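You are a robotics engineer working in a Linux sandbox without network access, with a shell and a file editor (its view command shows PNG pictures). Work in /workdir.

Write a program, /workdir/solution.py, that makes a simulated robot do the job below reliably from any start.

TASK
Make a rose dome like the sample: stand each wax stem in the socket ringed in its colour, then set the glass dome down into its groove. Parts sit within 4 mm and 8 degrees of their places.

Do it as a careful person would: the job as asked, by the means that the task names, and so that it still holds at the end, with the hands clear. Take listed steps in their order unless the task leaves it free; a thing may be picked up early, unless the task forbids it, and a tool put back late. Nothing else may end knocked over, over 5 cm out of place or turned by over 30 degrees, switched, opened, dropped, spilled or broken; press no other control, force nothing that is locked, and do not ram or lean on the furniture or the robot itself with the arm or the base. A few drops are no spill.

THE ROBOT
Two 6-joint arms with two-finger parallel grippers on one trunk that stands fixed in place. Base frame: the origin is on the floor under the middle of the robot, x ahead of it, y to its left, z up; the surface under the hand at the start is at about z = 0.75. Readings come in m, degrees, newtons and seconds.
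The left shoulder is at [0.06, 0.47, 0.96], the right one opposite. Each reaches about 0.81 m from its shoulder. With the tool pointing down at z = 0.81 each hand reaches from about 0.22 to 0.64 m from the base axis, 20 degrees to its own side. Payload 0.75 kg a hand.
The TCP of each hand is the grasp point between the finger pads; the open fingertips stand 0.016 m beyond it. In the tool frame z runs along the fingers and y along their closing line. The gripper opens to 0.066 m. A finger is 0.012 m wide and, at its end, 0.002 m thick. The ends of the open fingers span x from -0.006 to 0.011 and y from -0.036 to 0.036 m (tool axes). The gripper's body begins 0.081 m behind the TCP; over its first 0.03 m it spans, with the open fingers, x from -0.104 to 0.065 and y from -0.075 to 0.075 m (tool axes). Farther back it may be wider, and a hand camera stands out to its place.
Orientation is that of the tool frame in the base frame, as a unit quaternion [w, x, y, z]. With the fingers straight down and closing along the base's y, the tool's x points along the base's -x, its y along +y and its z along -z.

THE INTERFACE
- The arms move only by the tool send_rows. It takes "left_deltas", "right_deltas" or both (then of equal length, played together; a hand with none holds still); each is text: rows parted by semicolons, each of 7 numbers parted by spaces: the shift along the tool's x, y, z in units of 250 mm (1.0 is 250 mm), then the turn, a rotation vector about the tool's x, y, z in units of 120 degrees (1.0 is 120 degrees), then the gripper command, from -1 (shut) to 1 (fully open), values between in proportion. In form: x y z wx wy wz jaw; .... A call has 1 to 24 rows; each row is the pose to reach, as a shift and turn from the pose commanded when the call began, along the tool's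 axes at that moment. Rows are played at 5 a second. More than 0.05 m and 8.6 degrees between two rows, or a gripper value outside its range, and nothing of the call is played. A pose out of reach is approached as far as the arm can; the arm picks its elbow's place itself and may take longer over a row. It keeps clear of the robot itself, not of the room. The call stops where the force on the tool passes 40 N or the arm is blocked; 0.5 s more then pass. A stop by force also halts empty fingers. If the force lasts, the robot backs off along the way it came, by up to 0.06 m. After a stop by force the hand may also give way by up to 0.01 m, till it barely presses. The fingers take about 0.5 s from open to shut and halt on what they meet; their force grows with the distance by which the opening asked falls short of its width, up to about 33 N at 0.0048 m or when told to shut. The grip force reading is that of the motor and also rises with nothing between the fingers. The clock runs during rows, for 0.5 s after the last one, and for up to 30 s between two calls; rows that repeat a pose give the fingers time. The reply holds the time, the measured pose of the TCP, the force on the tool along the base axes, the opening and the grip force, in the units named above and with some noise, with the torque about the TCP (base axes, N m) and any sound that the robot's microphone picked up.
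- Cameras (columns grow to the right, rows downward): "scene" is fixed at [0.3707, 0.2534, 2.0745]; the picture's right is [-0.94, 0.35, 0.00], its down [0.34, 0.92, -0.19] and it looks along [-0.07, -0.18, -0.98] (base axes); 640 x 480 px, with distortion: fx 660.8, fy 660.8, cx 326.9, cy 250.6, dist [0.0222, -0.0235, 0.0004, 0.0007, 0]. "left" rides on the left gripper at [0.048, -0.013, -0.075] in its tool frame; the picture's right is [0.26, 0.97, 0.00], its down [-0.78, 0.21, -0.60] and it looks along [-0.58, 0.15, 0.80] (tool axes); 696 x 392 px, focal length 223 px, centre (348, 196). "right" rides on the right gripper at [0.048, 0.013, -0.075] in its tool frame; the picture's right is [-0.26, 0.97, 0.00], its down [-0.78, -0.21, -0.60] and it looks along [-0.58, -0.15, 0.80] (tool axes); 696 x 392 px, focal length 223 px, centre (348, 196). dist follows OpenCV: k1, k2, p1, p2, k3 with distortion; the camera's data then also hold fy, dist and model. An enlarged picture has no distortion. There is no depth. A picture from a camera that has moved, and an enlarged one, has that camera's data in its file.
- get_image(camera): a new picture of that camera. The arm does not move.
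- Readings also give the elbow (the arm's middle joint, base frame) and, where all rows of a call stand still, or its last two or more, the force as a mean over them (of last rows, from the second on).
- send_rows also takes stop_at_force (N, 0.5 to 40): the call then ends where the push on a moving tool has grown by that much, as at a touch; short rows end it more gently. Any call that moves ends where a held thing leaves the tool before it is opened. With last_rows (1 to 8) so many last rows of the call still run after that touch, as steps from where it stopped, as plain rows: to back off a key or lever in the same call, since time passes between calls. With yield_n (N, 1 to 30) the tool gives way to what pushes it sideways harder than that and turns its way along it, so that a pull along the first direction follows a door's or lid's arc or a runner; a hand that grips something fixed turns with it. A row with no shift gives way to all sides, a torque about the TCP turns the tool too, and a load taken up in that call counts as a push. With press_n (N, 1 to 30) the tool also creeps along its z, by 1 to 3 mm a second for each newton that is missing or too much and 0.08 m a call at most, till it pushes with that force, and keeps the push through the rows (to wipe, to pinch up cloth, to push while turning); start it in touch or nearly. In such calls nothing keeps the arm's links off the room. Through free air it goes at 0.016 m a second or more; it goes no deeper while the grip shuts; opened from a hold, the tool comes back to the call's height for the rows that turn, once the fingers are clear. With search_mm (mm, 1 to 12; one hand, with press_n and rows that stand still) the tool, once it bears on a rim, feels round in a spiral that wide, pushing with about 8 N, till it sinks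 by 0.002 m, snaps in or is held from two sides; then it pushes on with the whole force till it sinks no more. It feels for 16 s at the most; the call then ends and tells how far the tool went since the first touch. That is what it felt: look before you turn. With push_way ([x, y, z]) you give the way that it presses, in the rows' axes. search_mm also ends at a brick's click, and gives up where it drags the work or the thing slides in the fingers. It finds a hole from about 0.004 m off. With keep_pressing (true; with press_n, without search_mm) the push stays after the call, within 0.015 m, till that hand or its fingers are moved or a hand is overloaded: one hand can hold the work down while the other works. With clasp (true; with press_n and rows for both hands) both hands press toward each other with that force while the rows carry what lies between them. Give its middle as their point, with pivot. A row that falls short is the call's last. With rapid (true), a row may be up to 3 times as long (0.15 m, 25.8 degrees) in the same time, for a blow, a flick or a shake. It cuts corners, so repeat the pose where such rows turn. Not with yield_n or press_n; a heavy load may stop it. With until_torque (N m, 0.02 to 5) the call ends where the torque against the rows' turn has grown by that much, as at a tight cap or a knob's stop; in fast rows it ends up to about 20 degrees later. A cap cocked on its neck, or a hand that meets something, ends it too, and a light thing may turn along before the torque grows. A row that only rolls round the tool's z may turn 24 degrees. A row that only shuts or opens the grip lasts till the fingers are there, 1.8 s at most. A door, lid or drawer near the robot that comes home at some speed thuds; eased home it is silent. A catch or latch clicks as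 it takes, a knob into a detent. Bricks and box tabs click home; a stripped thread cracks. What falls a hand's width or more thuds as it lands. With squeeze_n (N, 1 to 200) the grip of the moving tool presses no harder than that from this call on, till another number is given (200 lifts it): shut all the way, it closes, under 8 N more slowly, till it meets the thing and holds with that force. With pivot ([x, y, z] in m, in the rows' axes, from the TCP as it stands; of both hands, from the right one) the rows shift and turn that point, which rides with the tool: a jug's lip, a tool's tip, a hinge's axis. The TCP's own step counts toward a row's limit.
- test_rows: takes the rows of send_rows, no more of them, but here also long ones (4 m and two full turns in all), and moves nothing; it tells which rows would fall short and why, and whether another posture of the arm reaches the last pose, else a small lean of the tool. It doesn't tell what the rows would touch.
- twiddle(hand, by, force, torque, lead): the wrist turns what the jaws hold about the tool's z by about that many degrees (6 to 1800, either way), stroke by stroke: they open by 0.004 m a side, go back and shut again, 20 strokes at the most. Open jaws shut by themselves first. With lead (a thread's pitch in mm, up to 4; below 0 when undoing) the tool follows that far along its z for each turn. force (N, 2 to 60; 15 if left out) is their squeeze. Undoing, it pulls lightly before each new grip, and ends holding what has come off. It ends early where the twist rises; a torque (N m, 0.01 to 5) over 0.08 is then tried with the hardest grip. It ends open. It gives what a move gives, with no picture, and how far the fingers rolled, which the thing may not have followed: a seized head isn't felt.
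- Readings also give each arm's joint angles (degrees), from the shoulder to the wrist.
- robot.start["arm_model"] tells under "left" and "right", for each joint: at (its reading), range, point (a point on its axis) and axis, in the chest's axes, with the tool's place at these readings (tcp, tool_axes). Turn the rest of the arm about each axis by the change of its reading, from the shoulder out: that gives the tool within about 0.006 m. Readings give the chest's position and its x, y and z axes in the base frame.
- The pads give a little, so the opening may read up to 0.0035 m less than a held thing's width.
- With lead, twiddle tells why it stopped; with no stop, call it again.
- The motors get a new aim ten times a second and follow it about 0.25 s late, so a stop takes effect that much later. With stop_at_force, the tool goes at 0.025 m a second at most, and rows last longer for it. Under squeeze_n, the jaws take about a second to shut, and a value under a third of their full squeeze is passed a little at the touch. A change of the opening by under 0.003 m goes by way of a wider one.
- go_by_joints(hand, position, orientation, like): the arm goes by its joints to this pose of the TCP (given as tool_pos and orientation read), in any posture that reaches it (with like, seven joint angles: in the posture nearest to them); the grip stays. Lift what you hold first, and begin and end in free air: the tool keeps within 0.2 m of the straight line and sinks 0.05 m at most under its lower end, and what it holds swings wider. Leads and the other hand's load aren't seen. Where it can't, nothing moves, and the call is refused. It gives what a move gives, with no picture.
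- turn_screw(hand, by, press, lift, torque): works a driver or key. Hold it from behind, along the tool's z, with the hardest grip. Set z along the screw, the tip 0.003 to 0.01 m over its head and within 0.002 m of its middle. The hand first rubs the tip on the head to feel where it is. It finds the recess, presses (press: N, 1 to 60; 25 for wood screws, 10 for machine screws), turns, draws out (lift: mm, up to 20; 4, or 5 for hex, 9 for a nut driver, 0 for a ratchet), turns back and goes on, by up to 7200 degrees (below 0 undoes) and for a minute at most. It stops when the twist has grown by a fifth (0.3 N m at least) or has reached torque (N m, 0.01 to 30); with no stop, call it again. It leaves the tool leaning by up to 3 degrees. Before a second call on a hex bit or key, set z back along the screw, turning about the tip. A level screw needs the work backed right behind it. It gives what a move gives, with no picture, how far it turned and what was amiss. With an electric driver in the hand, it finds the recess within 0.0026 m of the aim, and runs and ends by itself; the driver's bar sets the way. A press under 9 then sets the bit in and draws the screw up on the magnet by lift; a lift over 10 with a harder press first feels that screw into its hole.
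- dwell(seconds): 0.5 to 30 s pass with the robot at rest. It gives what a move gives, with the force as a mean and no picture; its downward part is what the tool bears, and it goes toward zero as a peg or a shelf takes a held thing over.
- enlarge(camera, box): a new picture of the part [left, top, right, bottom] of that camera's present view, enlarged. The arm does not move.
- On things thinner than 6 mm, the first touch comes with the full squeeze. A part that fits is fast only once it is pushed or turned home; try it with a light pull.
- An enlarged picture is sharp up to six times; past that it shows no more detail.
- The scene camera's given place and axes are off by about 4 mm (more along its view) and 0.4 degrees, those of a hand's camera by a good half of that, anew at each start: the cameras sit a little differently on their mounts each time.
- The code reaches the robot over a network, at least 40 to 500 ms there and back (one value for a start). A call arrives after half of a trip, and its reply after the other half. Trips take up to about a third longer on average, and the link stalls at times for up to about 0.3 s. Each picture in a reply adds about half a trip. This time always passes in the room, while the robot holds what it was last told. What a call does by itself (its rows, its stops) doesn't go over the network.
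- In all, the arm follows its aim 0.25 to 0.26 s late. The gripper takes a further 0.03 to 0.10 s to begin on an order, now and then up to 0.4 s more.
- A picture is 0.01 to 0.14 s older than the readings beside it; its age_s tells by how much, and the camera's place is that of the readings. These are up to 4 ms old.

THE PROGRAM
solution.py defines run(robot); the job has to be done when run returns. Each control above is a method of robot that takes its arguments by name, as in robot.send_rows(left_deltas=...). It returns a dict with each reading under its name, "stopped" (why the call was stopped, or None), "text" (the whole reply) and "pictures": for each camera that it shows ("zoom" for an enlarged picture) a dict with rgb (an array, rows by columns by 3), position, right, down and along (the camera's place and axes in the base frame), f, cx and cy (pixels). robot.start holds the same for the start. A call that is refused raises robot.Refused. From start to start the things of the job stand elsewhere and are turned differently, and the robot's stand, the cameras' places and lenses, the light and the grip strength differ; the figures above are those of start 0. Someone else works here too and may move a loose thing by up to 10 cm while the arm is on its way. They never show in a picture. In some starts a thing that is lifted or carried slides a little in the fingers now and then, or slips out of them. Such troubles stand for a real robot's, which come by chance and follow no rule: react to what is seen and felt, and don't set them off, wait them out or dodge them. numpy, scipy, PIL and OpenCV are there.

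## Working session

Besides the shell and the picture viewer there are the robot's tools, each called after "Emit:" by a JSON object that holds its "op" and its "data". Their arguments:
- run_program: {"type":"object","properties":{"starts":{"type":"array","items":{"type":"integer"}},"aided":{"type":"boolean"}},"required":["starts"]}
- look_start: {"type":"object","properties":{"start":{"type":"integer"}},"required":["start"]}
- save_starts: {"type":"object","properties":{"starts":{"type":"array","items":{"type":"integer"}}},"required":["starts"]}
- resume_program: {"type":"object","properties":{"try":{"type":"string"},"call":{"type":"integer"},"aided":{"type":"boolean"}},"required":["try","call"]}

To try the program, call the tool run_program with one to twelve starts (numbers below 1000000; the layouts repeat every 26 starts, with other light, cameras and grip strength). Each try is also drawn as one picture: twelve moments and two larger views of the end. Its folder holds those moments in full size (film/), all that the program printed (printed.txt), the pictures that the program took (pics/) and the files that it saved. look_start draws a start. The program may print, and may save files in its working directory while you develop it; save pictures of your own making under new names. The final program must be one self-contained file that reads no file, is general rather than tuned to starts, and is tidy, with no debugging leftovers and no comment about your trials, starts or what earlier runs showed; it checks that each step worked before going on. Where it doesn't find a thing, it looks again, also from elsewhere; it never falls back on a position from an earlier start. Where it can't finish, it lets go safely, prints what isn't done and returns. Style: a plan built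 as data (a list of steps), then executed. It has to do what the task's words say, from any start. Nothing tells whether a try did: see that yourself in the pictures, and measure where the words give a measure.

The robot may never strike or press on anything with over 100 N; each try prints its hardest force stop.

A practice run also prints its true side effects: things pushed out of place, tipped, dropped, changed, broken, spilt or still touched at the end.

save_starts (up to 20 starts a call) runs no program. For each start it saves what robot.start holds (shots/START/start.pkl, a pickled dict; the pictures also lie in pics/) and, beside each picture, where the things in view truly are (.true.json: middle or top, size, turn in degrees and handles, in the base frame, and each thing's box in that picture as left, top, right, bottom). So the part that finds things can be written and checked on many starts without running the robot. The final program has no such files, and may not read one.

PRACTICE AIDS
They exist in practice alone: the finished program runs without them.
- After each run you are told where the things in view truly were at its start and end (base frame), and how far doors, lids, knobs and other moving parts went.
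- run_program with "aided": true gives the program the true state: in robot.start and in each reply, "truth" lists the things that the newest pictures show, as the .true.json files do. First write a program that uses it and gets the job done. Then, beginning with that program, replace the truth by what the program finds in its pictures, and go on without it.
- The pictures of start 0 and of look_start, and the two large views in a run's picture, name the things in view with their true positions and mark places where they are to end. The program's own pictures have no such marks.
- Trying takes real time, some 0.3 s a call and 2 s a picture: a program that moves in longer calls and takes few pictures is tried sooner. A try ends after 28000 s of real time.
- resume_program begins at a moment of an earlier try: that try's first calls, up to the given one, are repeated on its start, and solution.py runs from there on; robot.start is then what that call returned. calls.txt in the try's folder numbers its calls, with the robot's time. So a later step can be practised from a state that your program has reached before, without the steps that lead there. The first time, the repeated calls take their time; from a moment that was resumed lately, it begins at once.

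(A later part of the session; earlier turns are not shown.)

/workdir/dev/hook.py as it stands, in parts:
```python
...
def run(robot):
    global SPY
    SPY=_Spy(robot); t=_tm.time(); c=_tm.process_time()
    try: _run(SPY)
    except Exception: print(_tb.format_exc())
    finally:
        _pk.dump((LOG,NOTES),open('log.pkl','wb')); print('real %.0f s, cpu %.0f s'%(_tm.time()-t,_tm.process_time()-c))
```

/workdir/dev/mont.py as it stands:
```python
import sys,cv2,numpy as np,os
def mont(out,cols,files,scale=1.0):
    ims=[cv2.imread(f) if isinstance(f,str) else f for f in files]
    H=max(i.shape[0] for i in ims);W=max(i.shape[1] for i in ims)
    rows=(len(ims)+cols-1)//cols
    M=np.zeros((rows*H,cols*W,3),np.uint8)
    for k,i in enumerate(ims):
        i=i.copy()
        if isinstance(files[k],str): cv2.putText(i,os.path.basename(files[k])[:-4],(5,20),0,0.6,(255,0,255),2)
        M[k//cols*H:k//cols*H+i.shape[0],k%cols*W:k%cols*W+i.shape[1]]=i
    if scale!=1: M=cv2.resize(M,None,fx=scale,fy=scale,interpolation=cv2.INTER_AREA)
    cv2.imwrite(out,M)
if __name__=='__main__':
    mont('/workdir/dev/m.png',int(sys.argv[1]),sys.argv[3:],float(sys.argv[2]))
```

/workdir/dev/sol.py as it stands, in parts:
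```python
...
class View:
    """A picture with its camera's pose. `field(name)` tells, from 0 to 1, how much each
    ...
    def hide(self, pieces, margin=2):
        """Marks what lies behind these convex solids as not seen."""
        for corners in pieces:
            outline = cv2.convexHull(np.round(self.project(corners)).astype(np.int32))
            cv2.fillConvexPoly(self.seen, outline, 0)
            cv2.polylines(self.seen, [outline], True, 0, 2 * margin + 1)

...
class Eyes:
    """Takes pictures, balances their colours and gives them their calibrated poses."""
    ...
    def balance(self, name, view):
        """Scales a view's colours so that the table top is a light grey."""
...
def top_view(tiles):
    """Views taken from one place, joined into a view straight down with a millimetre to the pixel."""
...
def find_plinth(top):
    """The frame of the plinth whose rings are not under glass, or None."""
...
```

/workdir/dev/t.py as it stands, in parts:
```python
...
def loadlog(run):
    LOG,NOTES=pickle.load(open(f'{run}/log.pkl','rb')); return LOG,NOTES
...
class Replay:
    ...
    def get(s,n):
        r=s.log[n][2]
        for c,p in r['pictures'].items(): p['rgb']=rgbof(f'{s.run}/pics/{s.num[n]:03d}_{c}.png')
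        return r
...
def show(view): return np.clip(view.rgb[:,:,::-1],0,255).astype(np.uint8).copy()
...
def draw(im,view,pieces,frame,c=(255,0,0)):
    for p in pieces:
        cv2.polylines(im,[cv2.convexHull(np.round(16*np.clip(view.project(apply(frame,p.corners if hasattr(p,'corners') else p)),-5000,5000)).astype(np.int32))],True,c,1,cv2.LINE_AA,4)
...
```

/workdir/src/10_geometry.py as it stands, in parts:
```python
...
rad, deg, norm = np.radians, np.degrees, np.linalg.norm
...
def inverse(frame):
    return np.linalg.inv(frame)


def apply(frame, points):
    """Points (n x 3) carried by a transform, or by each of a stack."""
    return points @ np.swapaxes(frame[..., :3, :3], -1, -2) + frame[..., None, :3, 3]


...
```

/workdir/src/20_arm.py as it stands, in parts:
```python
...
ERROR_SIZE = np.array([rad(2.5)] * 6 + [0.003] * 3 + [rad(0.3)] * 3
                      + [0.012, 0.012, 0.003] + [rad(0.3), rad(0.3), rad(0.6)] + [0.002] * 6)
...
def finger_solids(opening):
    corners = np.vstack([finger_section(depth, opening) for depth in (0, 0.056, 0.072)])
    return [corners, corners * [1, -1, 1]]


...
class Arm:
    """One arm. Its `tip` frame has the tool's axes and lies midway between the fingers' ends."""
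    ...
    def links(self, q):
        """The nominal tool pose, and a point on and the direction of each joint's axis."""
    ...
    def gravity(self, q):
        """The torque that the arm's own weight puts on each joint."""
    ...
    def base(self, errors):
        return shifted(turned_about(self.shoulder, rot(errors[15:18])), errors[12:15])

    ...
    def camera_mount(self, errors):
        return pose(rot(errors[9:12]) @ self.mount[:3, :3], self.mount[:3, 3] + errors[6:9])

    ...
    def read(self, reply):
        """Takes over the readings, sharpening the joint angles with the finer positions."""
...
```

Emit:
{"op": "run_program", "data": {"starts": [2,3,15,17,19,21], "aided": true}}

```text
start 2: the program ran to its end; ended at 160 s after 112 calls; force stops 0; side effects: none; picture: runs/007_start2/film.png
truly, at the start (base frame, m): yellow wax rose stem middle [0.428, 0.423, 0.759], turned 109.0 degrees; pink wax rose stem middle [0.546, 0.33, 0.759], turned 17.0 degrees; red wax rose stem middle [0.591, 0.387, 0.759], turned -110.0 degrees; green leaf sprig middle [0.607, 0.183, 0.756], turned -172.0 degrees; green leaf sprig middle [0.34, 0.248, 0.756], turned 5.0 degrees; green leaf sprig middle [0.601, 0.254, 0.756], turned 96.0 degrees; glass dome middle [0.465, -0.086, 0.833], turned -143.0 degrees; drying block middle [0.46, 0.275, 0.762], turned -90.0 degrees; walnut plinth middle [0.495, 0.08, 0.764], turned -90.0 degrees; finished sample middle [0.489, -0.265, 0.838], turned -90.0 degrees
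truly, at the end (base frame, m): yellow wax rose stem middle [0.428, 0.423, 0.759], turned 109.0 degrees; pink wax rose stem middle [0.546, 0.33, 0.759], turned 17.0 degrees; red wax rose stem middle [0.591, 0.387, 0.759], turned -110.0 degrees; green leaf sprig middle [0.607, 0.183, 0.756], turned -172.0 degrees; green leaf sprig middle [0.34, 0.248, 0.756], turned 5.0 degrees; green leaf sprig middle [0.601, 0.254, 0.756], turned 96.0 degrees; glass dome middle [0.465, -0.086, 0.833], turned -143.0 degrees; drying block middle [0.46, 0.275, 0.762], turned -90.0 degrees; walnut plinth middle [0.495, 0.08, 0.764], turned -90.0 degrees
truly, parts that move: fan rotor turns from 0 (shut) to 360 (open) degrees: 0 at the start, 0 to 0 on the way, 0 at the end; dial turns from 0 (shut) to 355 (open) degrees: 0 at the start, 0 to 0 on the way, 0 at the end; sprung tweezer leaf turns from 0 (shut) to 6 (open) degrees: -0 at the start, -0 to -0 on the way, -0 at the end; fan button slides from 0 (shut) to 2 (open) mm: -0 at the start, -0 to -0 on the way, -0 at the end; wick case lid turns from 0 (shut) to 125 (open) degrees: -0 at the start, -0 to -0 on the way, -0 at the end
t 8.0 [('red', array([0.589, 0.385, 0.759])), ('yellow', array([0.428, 0.423, 0.759])), ('pink', array([0.545, 0.328, 0.759])), ('green', array([0.608, 0.182, 0.758])), ('green', array([0.6  , 0.253, 0.758])), ('green', array([0.338, 0.247, 0.758]))]
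left 10 [0.1035 0.3465 0.5759 0.2576 0.2713 0.4007 0.2031 0.2236 0.4462 0.1202] [-0.0977  0.353  -0.168   0.886  -0.6914  1.8675] [ 1.9018  2.1805 -1.2187] [-3.4964  0.8353  0.2087]
t 61.4
right 10 [0.1649 0.5252 1.0442 0.2213 0.1496 0.1184 0.2223 0.6117 0.2612 0.594 ] [-0.0142 -0.4779  0.3224 -1.0676 -2.1117  1.5799] [ 4.1485 -0.1358 -3.7068] [-9.652   2.1953  0.9272]
t 118.4
   checkpoint at call 80 t 118.4
red left foot z -0.1 rise 7.0 moved [ 1.8 -0.  -2. ] [0.99 0.68 1.   0.78] 0.50
yellow left foot z 0.2 rise 11.7 moved [-1.3 -0.7 -1.7] [1.   0.62 1.   0.59] 0.48
pink left foot z -0.1 rise 9.2 moved [ 0.4  1.  -1.6] [0.99 0.84 0.99 0.9 ] 0.47
green left foot z 0.7 rise 9.4 moved [-0.3 -0.7 -2.1] [1.   0.94 1.   0.94] 0.61
green left foot z 0.7 rise 12.6 moved [ 0.2 -0.6 -0.3] [1.   0.87 1.   0.94] 0.62
   REFUSED go_by_joints it found no way there; nothing moved
Traceback (most recent call last):
  File "solution.py", line 1213, in run
    try: _run(SPY)
         ~~~~^^^^^
  File "solution.py", line 1161, in run
    rig.watch(arm,stem.ends+.005*UP,lambda s:angle_between(s,wish)*2,without=[stem])
    ~~~~~~~~~^^^^^^^^^^^^^^^^^^^^^^^^^^^^^^^^^^^^^^^^^^^^^^^^^^^^^^^^^^^^^^^^^^^^^^^
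  File "solution.py", line 1103, in watch
    self.travel(arm, q[best[np.argmin(costs)]])
    ~~~~~~~~~~~^^^^^^^^^^^^^^^^^^^^^^^^^^^^^^^^
  File "solution.py", line 1072, in travel
    arm.swing_to(q)
    ~~~~~~~~~~~~^^^
  File "solution.py", line 333, in swing_to
    reply = self.robot.go_by_joints(hand=self.name, position=command[:3, 3].tolist(),
  File "solution.py", line 1183, in call
    try: r=getattr(s._r,name)(**kw)
           ~~~~~~~~~~~~~~~~~~^^^^^^
Refused: it found no way there; nothing moved

real 172 s, cpu 24 s

start 3: the program ran to its end; ended at 33 s after 23 calls; force stops 0; side effects: none; picture: runs/007_start3/film.png
truly, at the start (base frame, m): yellow wax rose stem middle [0.292, 0.279, 0.773], turned -89.0 degrees; pink wax rose stem middle [0.256, -0.1, 0.759], turned -168.0 degrees; red wax rose stem middle [0.532, 0.109, 0.759], turned -12.0 degrees; green leaf sprig middle [0.269, 0.032, 0.756], turned 77.0 degrees; green leaf sprig middle [0.469, 0.094, 0.756], turned 145.0 degrees; green leaf sprig middle [0.284, -0.019, 0.756], turned -82.0 degrees; glass dome middle [0.343, -0.219, 0.833], turned -85.0 degrees; drying block middle [0.328, 0.193, 0.762], turned -81.0 degrees; walnut plinth middle [0.395, -0.02, 0.764], turned -90.0 degrees; finished sample middle [0.389, -0.365, 0.838], turned -90.0 degrees; warming plate middle [0.688, 0.263, 0.804], turned -88.0 degrees; warming plate cord middle [0.599, -0.24, 0.757]; fan button middle [0.704, 0.041, 0.779], slid to -0.0 (shut 0.0, open 0.002)
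truly, at the end (base frame, m): yellow wax rose stem middle [0.292, 0.279, 0.773], turned -89.0 degrees; pink wax rose stem middle [0.256, -0.1, 0.759], turned -168.0 degrees; red wax rose stem middle [0.532, 0.109, 0.759], turned -12.0 degrees; green leaf sprig middle [0.269, 0.032, 0.756], turned 77.0 degrees; green leaf sprig middle [0.469, 0.094, 0.756], turned 145.0 degrees; green leaf sprig middle [0.284, -0.019, 0.756], turned -82.0 degrees; glass dome middle [0.343, -0.219, 0.833], turned -85.0 degrees; walnut plinth middle [0.395, -0.02, 0.764], turned -90.0 degrees; drying block middle [0.328, 0.193, 0.762], turned -81.0 degrees; fan button middle [0.704, 0.041, 0.779], slid to -0.0 (shut 0.0, open 0.002); blue hand fan middle [0.725, 0.047, 0.768], turned -74.0 degrees; warming plate middle [0.688, 0.263, 0.804], turned -88.0 degrees; warming plate cord middle [0.599, -0.24, 0.757]; fan rotor middle [0.773, 0.061, 0.768], turned to 0.0 degrees (shut 0.0, open 360.0); finished sample middle [0.389, -0.365, 0.838], turned -90.0 degrees
truly, parts that move: fan button slides from 0 (shut) to 2 (open) mm: -0 at the start, -0 to -0 on the way, -0 at the end; fan rotor turns from 0 (shut) to 360 (open) degrees: 0 at the start, 0 to 0 on the way, 0 at the end
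t 7.9 [('red', array([0.535, 0.105, 0.759])), ('yellow', array([0.299, 0.284, 0.759])), ('pink', array([ 0.259, -0.101,  0.759])), ('green', array([0.272, 0.028, 0.758])), ('green', array([0.472, 0.09 , 0.758])), ('green', array([ 0.286, -0.02 ,  0.758]))]
   REFUSED go_by_joints it found no way there; nothing moved
Traceback (most recent call last):
  File "solution.py", line 1213, in run
    try: _run(SPY)
         ~~~~^^^^^
  File "solution.py", line 1154, in run
    calibrate(rig,arm); rig.park(arm); print('t',SPY.t)
    ~~~~~~~~~^^^^^^^^^
  File "solution.py", line 1141, in calibrate
    rig.travel(arm, visited[-1], margin)
    ~~~~~~~~~~^^^^^^^^^^^^^^^^^^^^^^^^^^
  File "solution.py", line 1072, in travel
    arm.swing_to(q)
    ~~~~~~~~~~~~^^^
  File "solution.py", line 333, in swing_to
    reply = self.robot.go_by_joints(hand=self.name, position=command[:3, 3].tolist(),
  File "solution.py", line 1183, in call
    try: r=getattr(s._r,name)(**kw)
           ~~~~~~~~~~~~~~~~~~^^^^^^
Refused: it found no way there; nothing moved

real 39 s, cpu 6 s

start 15: the program ran to its end; ended at 58 s after 41 calls; force stops 0; side effects: none; picture: runs/007_start15/film.png
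truly, at the start (base frame, m): yellow wax rose stem middle [0.604, 0.366, 0.759], turned -90.0 degrees; pink wax rose stem middle [0.417, 0.463, 0.759], turned 71.0 degrees; red wax rose stem middle [0.612, 0.202, 0.759], turned 166.0 degrees; green leaf sprig middle [0.361, 0.293, 0.756], turned 24.0 degrees; green leaf sprig middle [0.383, 0.101, 0.756], turned -65.0 degrees; green leaf sprig middle [0.455, 0.163, 0.756], turned -161.0 degrees; glass dome middle [0.481, -0.104, 0.833], turned -57.0 degrees; walnut plinth middle [0.495, 0.08, 0.764], turned -90.0 degrees; finished sample middle [0.489, -0.265, 0.838], turned -90.0 degrees; drying block middle [0.46, 0.275, 0.762], turned -90.0 degrees; warming plate cord middle [0.699, -0.14, 0.757]
truly, at the end (base frame, m): yellow wax rose stem middle [0.604, 0.366, 0.759], turned -90.0 degrees; pink wax rose stem middle [0.417, 0.463, 0.759], turned 71.0 degrees; red wax rose stem middle [0.612, 0.202, 0.759], turned 166.0 degrees; green leaf sprig middle [0.361, 0.293, 0.756], turned 24.0 degrees; green leaf sprig middle [0.383, 0.101, 0.756], turned -65.0 degrees; green leaf sprig middle [0.455, 0.163, 0.756], turned -161.0 degrees; glass dome middle [0.481, -0.104, 0.833], turned -57.0 degrees; walnut plinth middle [0.495, 0.08, 0.764], turned -90.0 degrees; drying block middle [0.46, 0.275, 0.762], turned -90.0 degrees; finished sample middle [0.489, -0.265, 0.838], turned -90.0 degrees; warming plate cord middle [0.699, -0.14, 0.757]; fan button middle [0.804, 0.141, 0.779], slid to -0.0 (shut 0.0, open 0.002); blue hand fan middle [0.825, 0.147, 0.768], turned -74.0 degrees
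truly, parts that move: fan button slides from 0 (shut) to 2 (open) mm: -0 at the start, -0 to -0 on the way, -0 at the end; fan rotor turns from 0 (shut) to 360 (open) degrees: 0 at the start, 0 to 0 on the way, 0 at the end; dial turns from 0 (shut) to 355 (open) degrees: 0 at the start, 0 to 0 on the way, 0 at the end
t 8.0 [('red', array([0.615, 0.188, 0.759])), ('yellow', array([0.605, 0.354, 0.759])), ('pink', array([0.422, 0.451, 0.759])), ('green', array([0.382, 0.09 , 0.758])), ('green', array([0.364, 0.278, 0.758])), ('green', array([0.458, 0.152, 0.758]))]
left 10 [0.349  0.704  0.3572 1.5101 0.3349 0.3279 1.0852 0.5749 3.1293 0.0851] [ 0.2801  0.3799 -0.7458 -0.5285  2.6183  3.2817] [-0.523  -1.2688 -0.8027] [ 10.5891 -10.2272   2.4593]
Traceback (most recent call last):
  File "solution.py", line 1213, in run
    try: _run(SPY)
         ~~~~^^^^^
  File "solution.py", line 1154, in run
    calibrate(rig,arm); rig.park(arm); print('t',SPY.t)
    ~~~~~~~~~^^^^^^^^^
  File "solution.py", line 1148, in calibrate
    raise Setback(f"the {arm.name} camera's views of the plinth do not agree")
<run_path>.Setback: the left camera's views of the plinth do not agree

real 75 s, cpu 11 s

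start 17: the program ran to its end; ended at 69 s after 40 calls; force stops 0; side effects: none; picture: runs/007_start17/film.png
truly, at the start (base frame, m): yellow wax rose stem middle [0.512, 0.119, 0.759], turned 67.0 degrees; pink wax rose stem middle [0.276, 0.136, 0.759], turned 134.0 degrees; red wax rose stem middle [0.411, 0.162, 0.779], turned -62.0 degrees; green leaf sprig middle [0.247, 0.221, 0.756], turned -20.0 degrees; green leaf sprig middle [0.289, 0.031, 0.756], turned 86.0 degrees; green leaf sprig middle [0.486, -0.13, 0.756], turned 153.0 degrees; glass dome middle [0.321, -0.222, 0.833], turned -81.0 degrees; walnut plinth middle [0.395, -0.02, 0.764], turned -90.0 degrees; drying block middle [0.365, 0.165, 0.762], turned -90.0 degrees; finished sample middle [0.389, -0.365, 0.838], turned -90.0 degrees; warming plate cord middle [0.599, -0.24, 0.757]
truly, at the end (base frame, m): yellow wax rose stem middle [0.512, 0.119, 0.759], turned 67.0 degrees; pink wax rose stem middle [0.276, 0.136, 0.759], turned 134.0 degrees; red wax rose stem middle [0.411, 0.162, 0.779], turned -62.0 degrees; green leaf sprig middle [0.247, 0.221, 0.756], turned -20.0 degrees; green leaf sprig middle [0.289, 0.031, 0.756], turned 86.0 degrees; green leaf sprig middle [0.486, -0.13, 0.756], turned 153.0 degrees; glass dome middle [0.321, -0.222, 0.833], turned -81.0 degrees; walnut plinth middle [0.395, -0.02, 0.764], turned -90.0 degrees; drying block middle [0.365, 0.165, 0.762], turned -90.0 degrees; fan button middle [0.704, 0.041, 0.779], slid to -0.0 (shut 0.0, open 0.002); blue hand fan middle [0.725, 0.047, 0.768], turned -74.0 degrees; warming plate cord middle [0.599, -0.24, 0.757]; warming plate middle [0.688, 0.263, 0.804], turned -88.0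 degrees; fan rotor middle [0.773, 0.061, 0.768], turned to 0.0 degrees (shut 0.0, open 360.0); finished sample middle [0.389, -0.365, 0.838], turned -90.0 degrees
truly, parts that move: fan button slides from 0 (shut) to 2 (open) mm: -0 at the start, -0 to -0 on the way, -0 at the end; fan rotor turns from 0 (shut) to 360 (open) degrees: 0 at the start, 0 to 0 on the way, 0 at the end; dial turns from 0 (shut) to 355 (open) degrees: 0 at the start, 0 to 0 on the way, 0 at the end
t 8.4 [('red', array([0.415, 0.164, 0.759])), ('yellow', array([0.52 , 0.117, 0.759])), ('pink', array([0.283, 0.133, 0.759])), ('green', array([ 0.495, -0.13 ,  0.758])), ('green', array([0.254, 0.217, 0.758])), ('green', array([0.296, 0.028, 0.758]))]
left 10 [0.1498 0.5605 0.5946 0.8261 1.5878 0.4564 0.4473 1.8434 0.3813 0.6278] [ 1.4695 -0.3925  0.184  -4.9093 -1.6029 -1.3933] [ 0.9713 -1.0755 -1.3523] [ 0.261  -4.0474 -0.9598]
Traceback (most recent call last):
  File "solution.py", line 1213, in run
    try: _run(SPY)
         ~~~~^^^^^
  File "solution.py", line 1154, in run
    calibrate(rig,arm); rig.park(arm); print('t',SPY.t)
    ~~~~~~~~~^^^^^^^^^
  File "solution.py", line 1148, in calibrate
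    raise Setback(f"the {arm.name} camera's views of the plinth do not agree")
<run_path>.Setback: the left camera's views of the plinth do not agree

real 81 s, cpu 13 s

start 19: the program ran to its end; ended at 113 s after 69 calls; force stops 0; side effects: none; picture: runs/007_start19/film.png
truly, at the start (base frame, m): yellow wax rose stem middle [0.322, 0.311, 0.759], turned 175.0 degrees; pink wax rose stem middle [0.477, 0.277, 0.778], turned 176.0 degrees; red wax rose stem middle [0.497, -0.101, 0.759], turned -83.0 degrees; green leaf sprig middle [0.56, 0.162, 0.756], turned -148.0 degrees; green leaf sprig middle [0.33, 0.008, 0.756], turned -35.0 degrees; green leaf sprig middle [0.291, 0.186, 0.753], turned 51.0 degrees; glass dome middle [0.358, -0.152, 0.833], turned -77.0 degrees; finished sample middle [0.439, -0.315, 0.838], turned -90.0 degrees; walnut plinth middle [0.445, 0.03, 0.764], turned -90.0 degrees; drying block middle [0.426, 0.242, 0.762], turned -88.0 degrees; warming plate cord middle [0.649, -0.19, 0.757]
truly, at the end (base frame, m): yellow wax rose stem middle [0.322, 0.311, 0.759], turned 175.0 degrees; pink wax rose stem middle [0.477, 0.277, 0.778], turned 176.0 degrees; red wax rose stem middle [0.497, -0.101, 0.759], turned -83.0 degrees; green leaf sprig middle [0.56, 0.162, 0.756], turned -148.0 degrees; green leaf sprig middle [0.33, 0.008, 0.756], turned -35.0 degrees; green leaf sprig middle [0.291, 0.186, 0.753], turned 51.0 degrees; glass dome middle [0.358, -0.152, 0.833], turned -77.0 degrees; walnut plinth middle [0.445, 0.03, 0.764], turned -90.0 degrees; drying block middle [0.426, 0.242, 0.762], turned -88.0 degrees; finished sample middle [0.439, -0.315, 0.838], turned -90.0 degrees; warming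 plate cord middle [0.649, -0.19, 0.757]
truly, parts that move: fan button slides from 0 (shut) to 2 (open) mm: -0 at the start, -0 to -0 on the way, -0 at the end; fan rotor turns from 0 (shut) to 360 (open) degrees: 0 at the start, 0 to 0 on the way, 0 at the end; dial turns from 0 (shut) to 355 (open) degrees: 0 at the start, 0 to 0 on the way, 0 at the end; top drawer unit drawer slides from 0 (shut) to 535 (open) mm: 0 at the start, 0 to 0 on the way, 0 at the end
t 8.4 [('red', array([ 0.5  , -0.101,  0.759])), ('yellow', array([0.329, 0.316, 0.759])), ('pink', array([0.481, 0.279, 0.759])), ('green', array([0.333, 0.011, 0.758])), ('green', array([0.566, 0.165, 0.758])), ('green', array([0.296, 0.19 , 0.758]))]
left 10 [0.6062 1.2683 1.0624 0.1511 0.1518 0.1081 0.123  0.7947 0.7564 0.8692] [ 0.0427  0.0163  0.074   0.4243 -0.1311  0.1474] [ 0.6701  0.5827 -2.2517] [5.4732 3.3992 1.0547]
t 68.9
   REFUSED go_by_joints it found no way there; nothing moved
Traceback (most recent call last):
  File "solution.py", line 1213, in run
    try: _run(SPY)
         ~~~~^^^^^
  File "solution.py", line 1154, in run
    calibrate(rig,arm); rig.park(arm); print('t',SPY.t)
    ~~~~~~~~~^^^^^^^^^
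  File "solution.py", line 1141, in calibrate
    rig.travel(arm, visited[-1], margin)
    ~~~~~~~~~~^^^^^^^^^^^^^^^^^^^^^^^^^^
  File "solution.py", line 1072, in travel
    arm.swing_to(q)
    ~~~~~~~~~~~~^^^
  File "solution.py", line 333, in swing_to
    reply = self.robot.go_by_joints(hand=self.name, position=command[:3, 3].tolist(),
  File "solution.py", line 1183, in call
    try: r=getattr(s._r,name)(**kw)
           ~~~~~~~~~~~~~~~~~~^^^^^^
Refused: it found no way there; nothing moved

real 126 s, cpu 20 s

start 21: the program ran to its end; ended at 31 s after 23 calls; force stops 0; side effects: none; picture: runs/007_start21/film.png
truly, at the start (base frame, m): yellow wax rose stem middle [0.309, 0.302, 0.759], turned -80.0 degrees; pink wax rose stem middle [0.303, -0.034, 0.769], turned -74.0 degrees; red wax rose stem middle [0.268, 0.131, 0.759], turned -5.0 degrees; green leaf sprig middle [0.348, -0.101, 0.756], turned 3.0 degrees; green leaf sprig middle [0.531, 0.011, 0.756], turned -150.0 degrees; green leaf sprig middle [0.27, 0.226, 0.756], turned -16.0 degrees; glass dome middle [0.338, -0.216, 0.833], turned 29.0 degrees; walnut plinth middle [0.395, -0.02, 0.764], turned -90.0 degrees; drying block middle [0.36, 0.175, 0.762], turned -90.0 degrees; warming plate middle [0.688, 0.263, 0.804], turned -88.0 degrees; finished sample middle [0.389, -0.365, 0.838], turned -90.0 degrees; warming plate cord middle [0.599, -0.24, 0.757]; grey petal veiner middle [0.704, 0.485, 0.764], turned -83.0 degrees; pink silicone mould sheet middle [0.749, 0.475, 0.754], turned -89.0 degrees; fan button middle [0.704, 0.041, 0.779], slid to -0.0 (shut 0.0, open 0.002); white wax petal middle [0.641, 0.621, 0.77], turned -73.0 degrees
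truly, at the end (base frame, m): yellow wax rose stem middle [0.309, 0.302, 0.759], turned -80.0 degrees; pink wax rose stem middle [0.303, -0.034, 0.769], turned -74.0 degrees; red wax rose stem middle [0.268, 0.131, 0.759], turned -5.0 degrees; green leaf sprig middle [0.348, -0.101, 0.756], turned 3.0 degrees; green leaf sprig middle [0.531, 0.011, 0.756], turned -150.0 degrees; green leaf sprig middle [0.27, 0.226, 0.756], turned -16.0 degrees; glass dome middle [0.338, -0.216, 0.833], turned 29.0 degrees; walnut plinth middle [0.395, -0.02, 0.764], turned -90.0 degrees; drying block middle [0.36, 0.175, 0.762], turned -90.0 degrees; fan button middle [0.704, 0.041, 0.779], slid to -0.0 (shut 0.0, open 0.002); blue hand fan middle [0.725, 0.047, 0.768], turned -74.0 degrees; warming plate middle [0.688, 0.263, 0.804], turned -88.0 degrees; warming plate cord middle [0.599, -0.24, 0.757]; fan rotor middle [0.773, 0.061, 0.768], turned to 0.0 degrees (shut 0.0, open 360.0); finished sample middle [0.389, -0.365, 0.838], turned -90.0 degrees
truly, parts that move: fan button slides from 0 (shut) to 2 (open) mm: -0 at the start, -0 to -0 on the way, -0 at the end; fan rotor turns from 0 (shut) to 360 (open) degrees: 0 at the start, 0 to 0 on the way, 0 at the end
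t 7.7 [('red', array([0.275, 0.125, 0.759])), ('yellow', array([0.315, 0.301, 0.759])), ('pink', array([ 0.311, -0.038,  0.759])), ('green', array([0.277, 0.224, 0.758])), ('green', array([0.541, 0.01 , 0.758])), ('green', array([ 0.356, -0.105,  0.758]))]
   REFUSED go_by_joints it found no way there; nothing moved
Traceback (most recent call last):
  File "solution.py", line 1213, in run
    try: _run(SPY)
         ~~~~^^^^^
  File "solution.py", line 1154, in run
    calibrate(rig,arm); rig.park(arm); print('t',SPY.t)
    ~~~~~~~~~^^^^^^^^^
  File "solution.py", line 1141, in calibrate
    rig.travel(arm, visited[-1], margin)
    ~~~~~~~~~~^^^^^^^^^^^^^^^^^^^^^^^^^^
  File "solution.py", line 1072, in travel
    arm.swing_to(q)
    ~~~~~~~~~~~~^^^
  File "solution.py", line 333, in swing_to
    reply = self.robot.go_by_joints(hand=self.name, position=command[:3, 3].tolist(),
  File "solution.py", line 1183, in call
    try: r=getattr(s._r,name)(**kw)
           ~~~~~~~~~~~~~~~~~~^^^^^^
Refused: it found no way there; nothing moved

real 39 s, cpu 5 s
```

```bash
cd /workdir && cat >> dev/t.py <<'EOF'
class Run:
    def __init__(s,run):
        if not run.startswith('runs'): run='runs/'+run
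        s.r=r=Replay(run); s.notes=r.notes; s.log=r.log; s.views={e[1]:e for e in s.notes if e[0]=='view'}; s.fits=[e for e in s.notes if e[0]=='fit']
        s.eyes=Eyes.__new__(Eyes); s.eyes.whites={k:[] for k in('scene','left','right')}; s.cache={}; s.primed=set()
    def view(s,n,camera=None,prime=True):
        _,_,name,cam,a=s.views[n]
        if prime and name not in s.primed:
            s.primed.add(name)
            for m in [m for m in s.views if s.views[m][2]==name][:6]: s.view(m,prime=False)
        p=s.r.get(n)['pictures']['zoom']; v=View(p.pop('rgb').astype(np.float32),cam if camera is None else camera,p['f'],p['cx'],p['cy']); v.n=n; v.name=name
        if a is not None: v.hide([apply(a[0],piece) for piece in finger_solids(a[1])]); v.tip,v.opening,v.q=a
        s.eyes.balance(name,v); return v
    def fitims(s,e,guess=False):
        out=[]
        for k,(n,cam) in enumerate(e[1]):
            v=s.view(n,cam); im=show(v); P=[p['corners'] for p in e[2]]
            if guess: draw(im,v,P,e[3],(0,200,255))
            draw(im,v,P,e[4])
            if hasattr(v,'tip'): draw(im,v,finger_solids(v.opening),v.tip,(0,0,255))
            cv2.putText(im,'%d %s %s'%(n,v.name,np.round(e[5][k],2)),(5,18),0,.55,(255,0,255),2); out.append(im)
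        return out
    def lastfits(s,material=None):
        d={}
        for e in s.fits:
            if material is None or e[2][-1]['material'] in material: d[(tuple(n for n,_ in e[1]),len(e[2])>3)]=e
        return list(d.values())
EOF
cat > dev/c1.py <<'EOF'
exec(open('/workdir/dev/t.py').read())
for n in (2,3,19,21):
    L,_=loadlog(f'runs/007_start{n}')
    h=L[-1][1]['hand']; last=[e for e in L[:-1] if h+'_tool_pos' in e[2]][-1][2]
    print(n,h,last[h+'_joint angles'],last[h+'_tool_pos'],'->',np.round(L[-1][1]['like'],1),np.round(L[-1][1]['position'],3))
R=Run('007_start15'); ims=sum((R.fitims(e) for e in R.lastfits()),[])
R=Run('007_start17'); ims+=sum((R.fitims(e) for e in [R.lastfits()[k] for k in (4,7)]),[])
mont('dev/m.png',3,ims,.9)
EOF
python3 dev/c1.py
```

```text
2 left [66.7, -5.7, 0.0, 156.4, 65.6, -39.2, 98.6] [0.2834, 0.2424, 0.8935] -> [ 67.2   6.3   0.  155.6  66.1 -39.8  98. ] [0.277 0.255 0.837]
3 left [57.6, 52.0, 0.0, 51.4, -13.0, 92.4, -39.7] [0.3725, 0.0624, 0.8411] -> [ 84.6  49.6   0.   69.8 -65.4  79.6 -62.1] [ 0.287 -0.03   0.873]
19 right [74.9, 36.8, 0.0, 89.9, -75.0, 50.9, -123.3] [0.3462, 0.017, 0.8772] -> [ 81.7  64.5   0.   48.1 -71.5  87.1 -86.1] [0.328 0.055 0.857]
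21 left [56.9, 53.1, 0.0, 48.1, -12.6, 93.1, -39.6] [0.3811, 0.0568, 0.845] -> [ 83.9  49.9   0.   69.3 -65.7  79.2 -62.7] [ 0.294 -0.031  0.873]
```

View /workdir/dev/m.png

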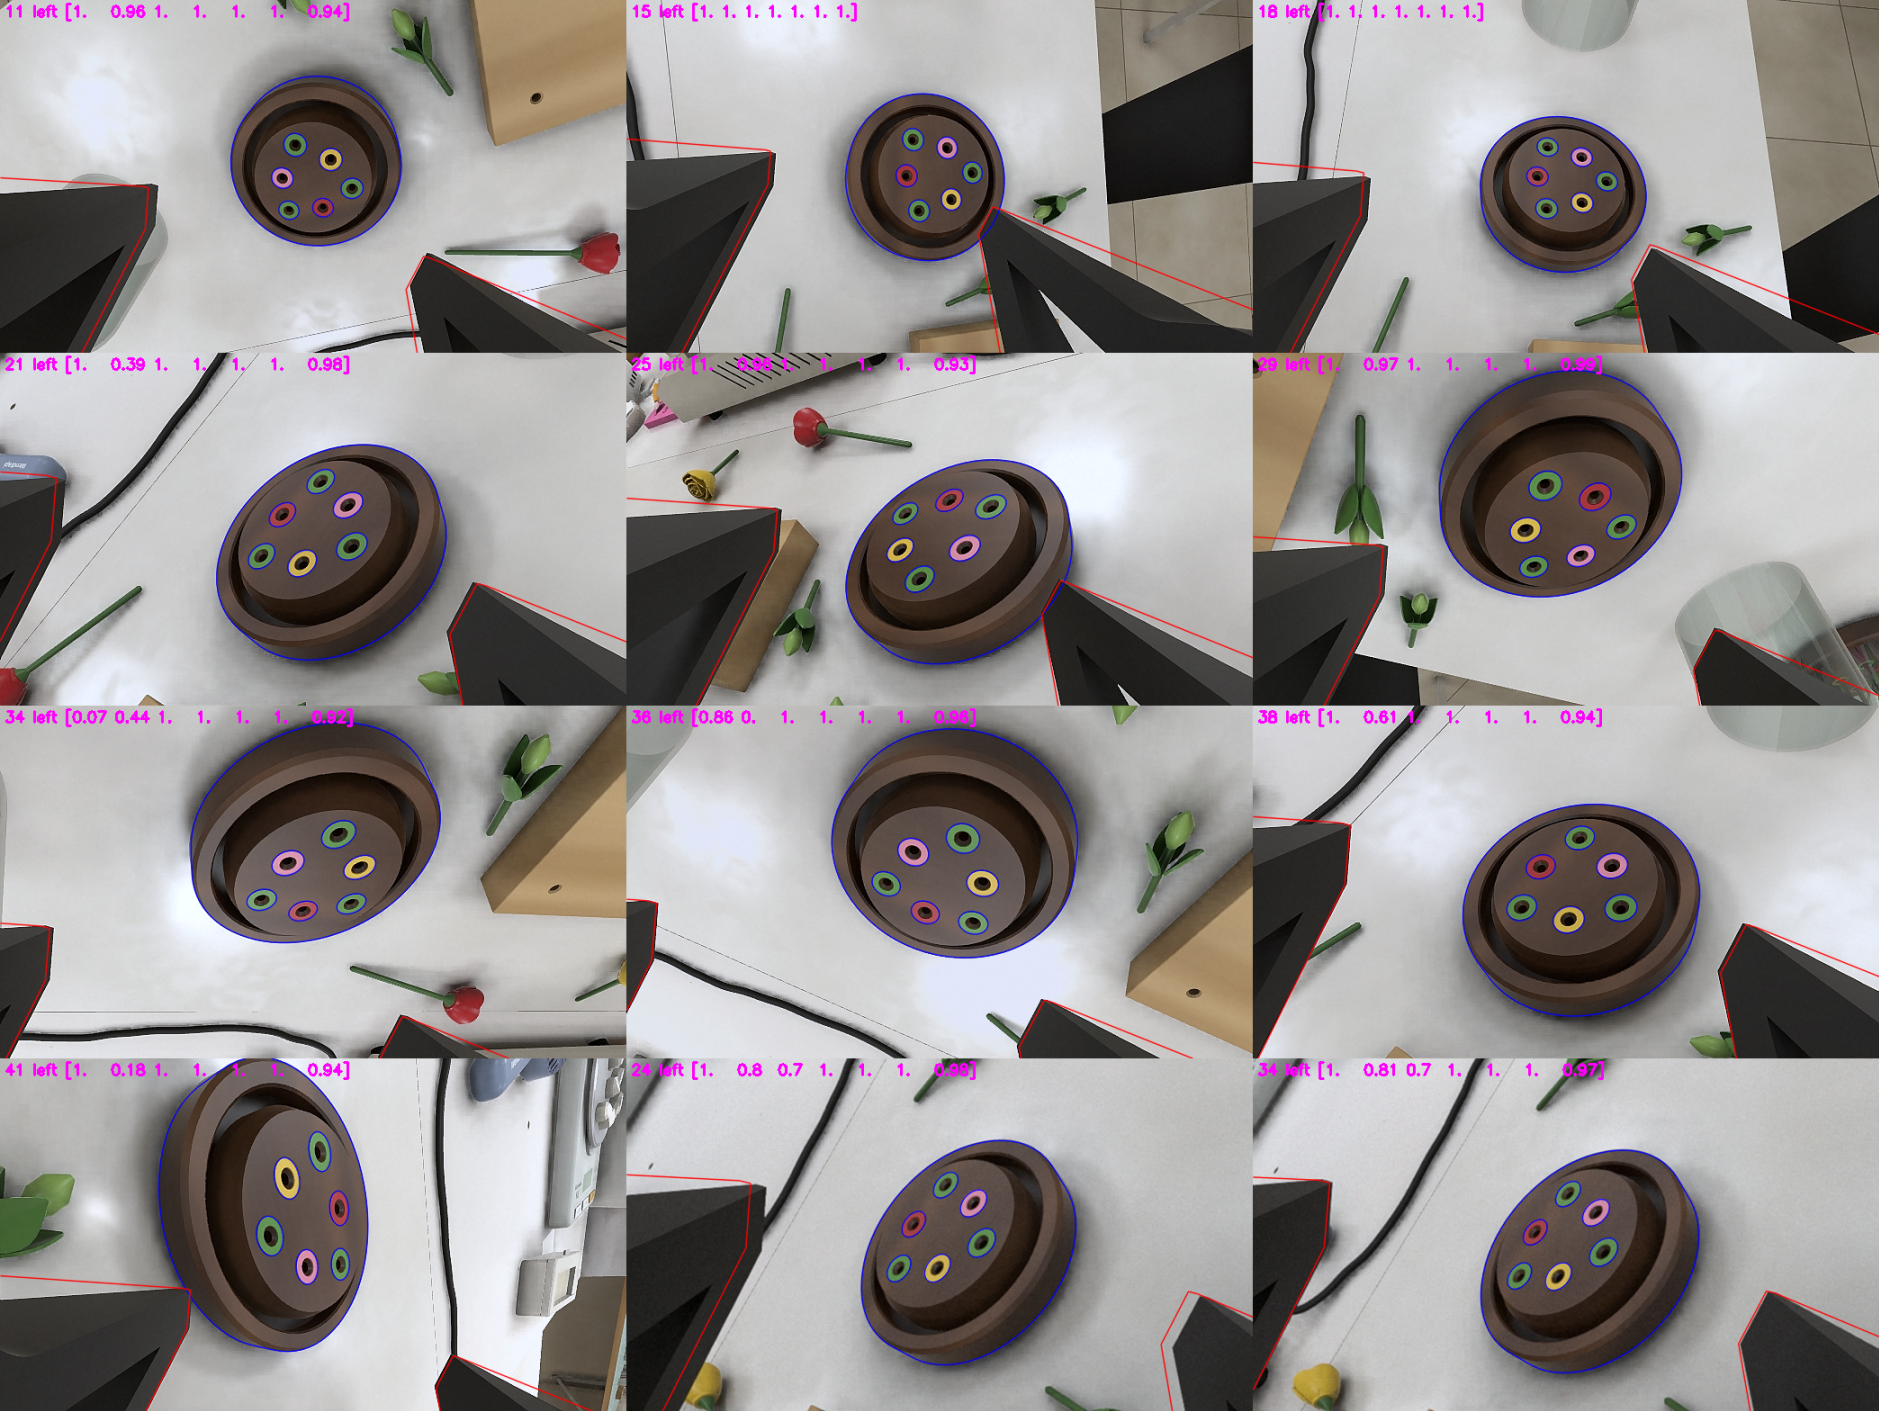

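```bash
cd /workdir && cat > dev/c2.py <<'EOF'
exec(open('/workdir/dev/t.py').read())
from scipy.optimize import least_squares
sets=[]
for run in sys.argv[1:]:
    R=Run(run); 
    try: 
        n0=min(R.views); top=top_view([R.view(n) for n in range(n0,n0+4)]); pl=find_plinth(top)
    except Exception as e: print(e); continue
    for h in ('left','right'):
        S=[]
        for e in R.lastfits():
            n,cam=e[1][0]
            if len(e[2])==7 and R.views[n][2]==h:
                prev=[x[2][h+'_joint angles'] for x in R.log[:n] if h+'_joint angles' in x[2]]
                S.append((R.views[n][4][2],inverse(cam)@e[4],np.sign(np.delete(np.subtract(prev[-1],prev[-2]),2))))
        if len(S)>=9: sets.append((run,h,R.log[0][2],pl,S))
for s in sets: s[2]['pictures']={}
pickle.dump(sets,open('dev/sets.pkl','wb'))
EOF
python3 dev/c2.py runs/007_*
cat > dev/c3.py <<'EOF'
exec(open('/workdir/dev/t.py').read())
from scipy.optimize import least_squares
np.set_printoptions(precision=2)
sets=pickle.load(open('dev/sets.pkl','rb'))
for name,ex in [('none',lambda t,d,q:0*t),('tanh.02',lambda t,d,q:np.tanh(t/.02)),('tanh.1',lambda t,d,q:np.tanh(t/.1)),('tanh.3',lambda t,d,q:np.tanh(t/.3)),('lin',lambda t,d,q:t),('dir',lambda t,d,q:d),('gain',lambda t,d,q:q)]:
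  print(name)
  for run,h,st,pl,S in sets:
    class r: start=st
    a=Arm(r,h); T=[a.gravity(q) for q,_,_ in S]
    def res(x):
        e=x[:24]*ERROR_SIZE[:24]; out=[]
        for (q,seen,d),t in zip(S,T):
            tool=a.base(e)@a.links(q+e[:6]+e[18:24]*t+x[24:]*rad(1)*ex(t,d,q))[0]
            E=inverse(tool@a.camera_mount(e))@pl
            out+=[(E-seen)[:3,3]/[.00025,.00025,.0004],cv2.Rodrigues(E[:3,:3]@seen[:3,:3].T)[0].ravel()/rad([.15,.15,.07])]
        return np.concatenate(out+[x])
    s=least_squares(res,np.zeros(30),max_nfev=6); print('  ',run[-7:],h,'%.0f'%(s.fun[:-30]**2).sum(),'prior %.0f'%(s.x**2).sum(),s.x[24:],deg(s.x[18:24]*.002))
EOF
python3 dev/c3.py
```

```text
none
   start15 left 186 prior 14 [0. 0. 0. 0. 0. 0.] [ 0.   -0.01  0.08 -0.13  0.25 -0.01]
   start17 left 218 prior 10 [0. 0. 0. 0. 0. 0.] [ 0.    0.01 -0.11  0.1  -0.01 -0.05]
   start19 left 103 prior 4 [0. 0. 0. 0. 0. 0.] [ 0.    0.03 -0.1  -0.13  0.06  0.01]
   start19 right 123 prior 7 [0. 0. 0. 0. 0. 0.] [-0.    0.03 -0.06  0.01 -0.17 -0.02]
   _start2 left 30 prior 4 [0. 0. 0. 0. 0. 0.] [ 0.   -0.02  0.01  0.03 -0.07 -0.01]
   _start2 right 60 prior 7 [0. 0. 0. 0. 0. 0.] [-0.    0.01 -0.01  0.02 -0.02 -0.01]
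tanh.02
   start15 left 179 prior 18 [-0.    0.04 -0.12  0.05 -0.02 -0.03] [-0.   -0.01  0.1  -0.2   0.31  0.  ]
   start17 left 205 prior 9 [ 0.    0.03  0.01  0.01 -0.04 -0.18] [ 0.    0.02 -0.09  0.01  0.02 -0.01]
   start19 left 86 prior 4 [-0.   -0.06  0.02 -0.15 -0.04  0.09] [-0.    0.03 -0.07  0.06  0.   -0.01]
   start19 right 121 prior 6 [ 0.    0.04 -0.03  0.04 -0.01 -0.06] [-0.    0.03 -0.06 -0.04 -0.14 -0.01]
   _start2 left 28 prior 4 [ 0.    0.05 -0.02 -0.01  0.   -0.03] [ 0.   -0.02  0.01  0.04 -0.08  0.  ]
   _start2 right 45 prior 10 [-0.   -0.03  0.02 -0.02 -0.11 -0.04] [ 0.   -0.   -0.01 -0.02  0.14  0.  ]
tanh.1
   start15 left 180 prior 14 [-0.    0.06 -0.12  0.11  0.06 -0.05] [ 0.   -0.01  0.08 -0.2   0.23  0.  ]
   start17 left 194 prior 10 [-0.   -0.    0.   -0.06 -0.12 -0.52] [-0.    0.02 -0.06  0.04  0.07 -0.  ]
   start19 left 88 prior 4 [ 0.   -0.05  0.01 -0.17 -0.06  0.11] [-0.    0.03 -0.06  0.07  0.   -0.  ]
   start19 right 120 prior 6 [ 0.    0.05 -0.03  0.03 -0.02 -0.2 ] [-0.    0.04 -0.05 -0.04 -0.11 -0.  ]
   _start2 left 29 prior 4 [-0.    0.04 -0.02 -0.02 -0.02 -0.08] [ 0.   -0.02  0.01  0.04 -0.07 -0.  ]
   _start2 right 54 prior 8 [-0.   -0.06  0.03 -0.02 -0.08 -0.09] [-0.    0.01  0.01  0.01  0.09  0.  ]
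tanh.3
   start15 left 186 prior 8 [ 0.    0.06 -0.11  0.06  0.17 -0.07] [ 0.   -0.01  0.06 -0.1   0.06  0.  ]
   start17 left 197 prior 12 [ 0.    0.03  0.01 -0.08 -0.15 -1.31] [-0.    0.02 -0.08  0.05  0.07 -0.  ]
   start19 left 92 prior 5 [ 0.   -0.05  0.01 -0.23 -0.07  0.21] [-0.    0.03 -0.08  0.11  0.   -0.  ]
   start19 right 118 prior 5 [ 0.    0.03 -0.04 -0.02 -0.12 -0.54] [ 0.    0.04 -0.02 -0.03 -0.03 -0.  ]
   _start2 left 29 prior 4 [-0.    0.05 -0.02 -0.02 -0.05 -0.22] [ 0.   -0.02  0.02  0.02 -0.03 -0.  ]
   _start2 right 59 prior 7 [-0.   -0.06  0.04 -0.   -0.03 -0.23] [ 0.    0.01 -0.01  0.01  0.02 -0.  ]
lin
   start15 left 184 prior 7 [-0.   -0.    0.09 -0.12  0.35 -0.28] [ 0.    0.    0.   -0.    0.   -0.01]
   start17 left 205 prior 12 [-0.    0.01 -0.12  0.14  0.03 -2.02] [ 0.   -0.   -0.    0.   -0.   -0.03]
   start19 left 101 prior 2 [-0.    0.03 -0.1  -0.22  0.    0.27] [ 0. -0. -0. -0.  0.  0.]
   start19 right 117 prior 6 [-0.    0.04 -0.03 -0.12 -0.41 -0.93] [ 0.    0.   -0.   -0.   -0.01 -0.01]
   _start2 left 29 prior 4 [ 0.   -0.02  0.01 -0.   -0.11 -0.41] [ 0.   -0.    0.   -0.   -0.   -0.01]
   _start2 right 60 prior 7 [ 0.    0.01 -0.02  0.03 -0.03 -0.44] [ 0.    0.   -0.    0.    0.   -0.01]
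dir
   start15 left 134 prior 17 [-0.04 -0.15 -0.13  0.01 -0.11 -0.08] [-0.    0.04  0.05 -0.19  0.28  0.01]
   start17 left 135 prior 8 [-0.02  0.01 -0.    0.12  0.05  0.07] [-0.    0.01 -0.06  0.03  0.01 -0.05]
   start19 left 68 prior 4 [-0.02  0.    0.02  0.07  0.01  0.02] [ 0.    0.02 -0.05 -0.15 -0.01  0.01]
   start19 right 88 prior 6 [-0.01  0.08  0.11 -0.04  0.05 -0.06] [-0.    0.02  0.08  0.04 -0.13 -0.  ]
   _start2 left 27 prior 4 [-0.01  0.02  0.02 -0.01 -0.01  0.01] [-0.   -0.03  0.01  0.02 -0.07 -0.01]
   _start2 right 41 prior 10 [ 0.    0.02  0.03 -0.03 -0.13  0.01] [-0.   -0.   -0.03  0.02  0.15 -0.01]
gain
   start15 left 169 prior 15 [ 0.07 -0.51 -0.15 -0.01 -0.02 -0.02] [ 0.    0.09 -0.07 -0.03  0.31 -0.02]
   start17 left 192 prior 12 [ 0.01  0.05  0.32 -0.   -0.05 -0.02] [ 0.    0.04 -0.01  0.1  -0.03 -0.05]
   start19 left 64 prior 9 [-0.25 -0.49  0.04  0.04 -0.02  0.  ] [-0.    0.11 -0.08 -0.17  0.15  0.  ]
   start19 right 102 prior 11 [ 0.19  0.08  0.41 -0.03  0.07 -0.  ] [-0.    0.09  0.08  0.09 -0.2  -0.02]
   _start2 left 26 prior 5 [-0.02  0.06  0.03 -0.   -0.05 -0.  ] [ 0.   -0.03  0.07  0.03 -0.1  -0.  ]
   _start2 right 53 prior 8 [-0.05 -0.39  0.02 -0.   -0.04  0.01] [-0.    0.11 -0.06  0.04  0.04 -0.  ]
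```

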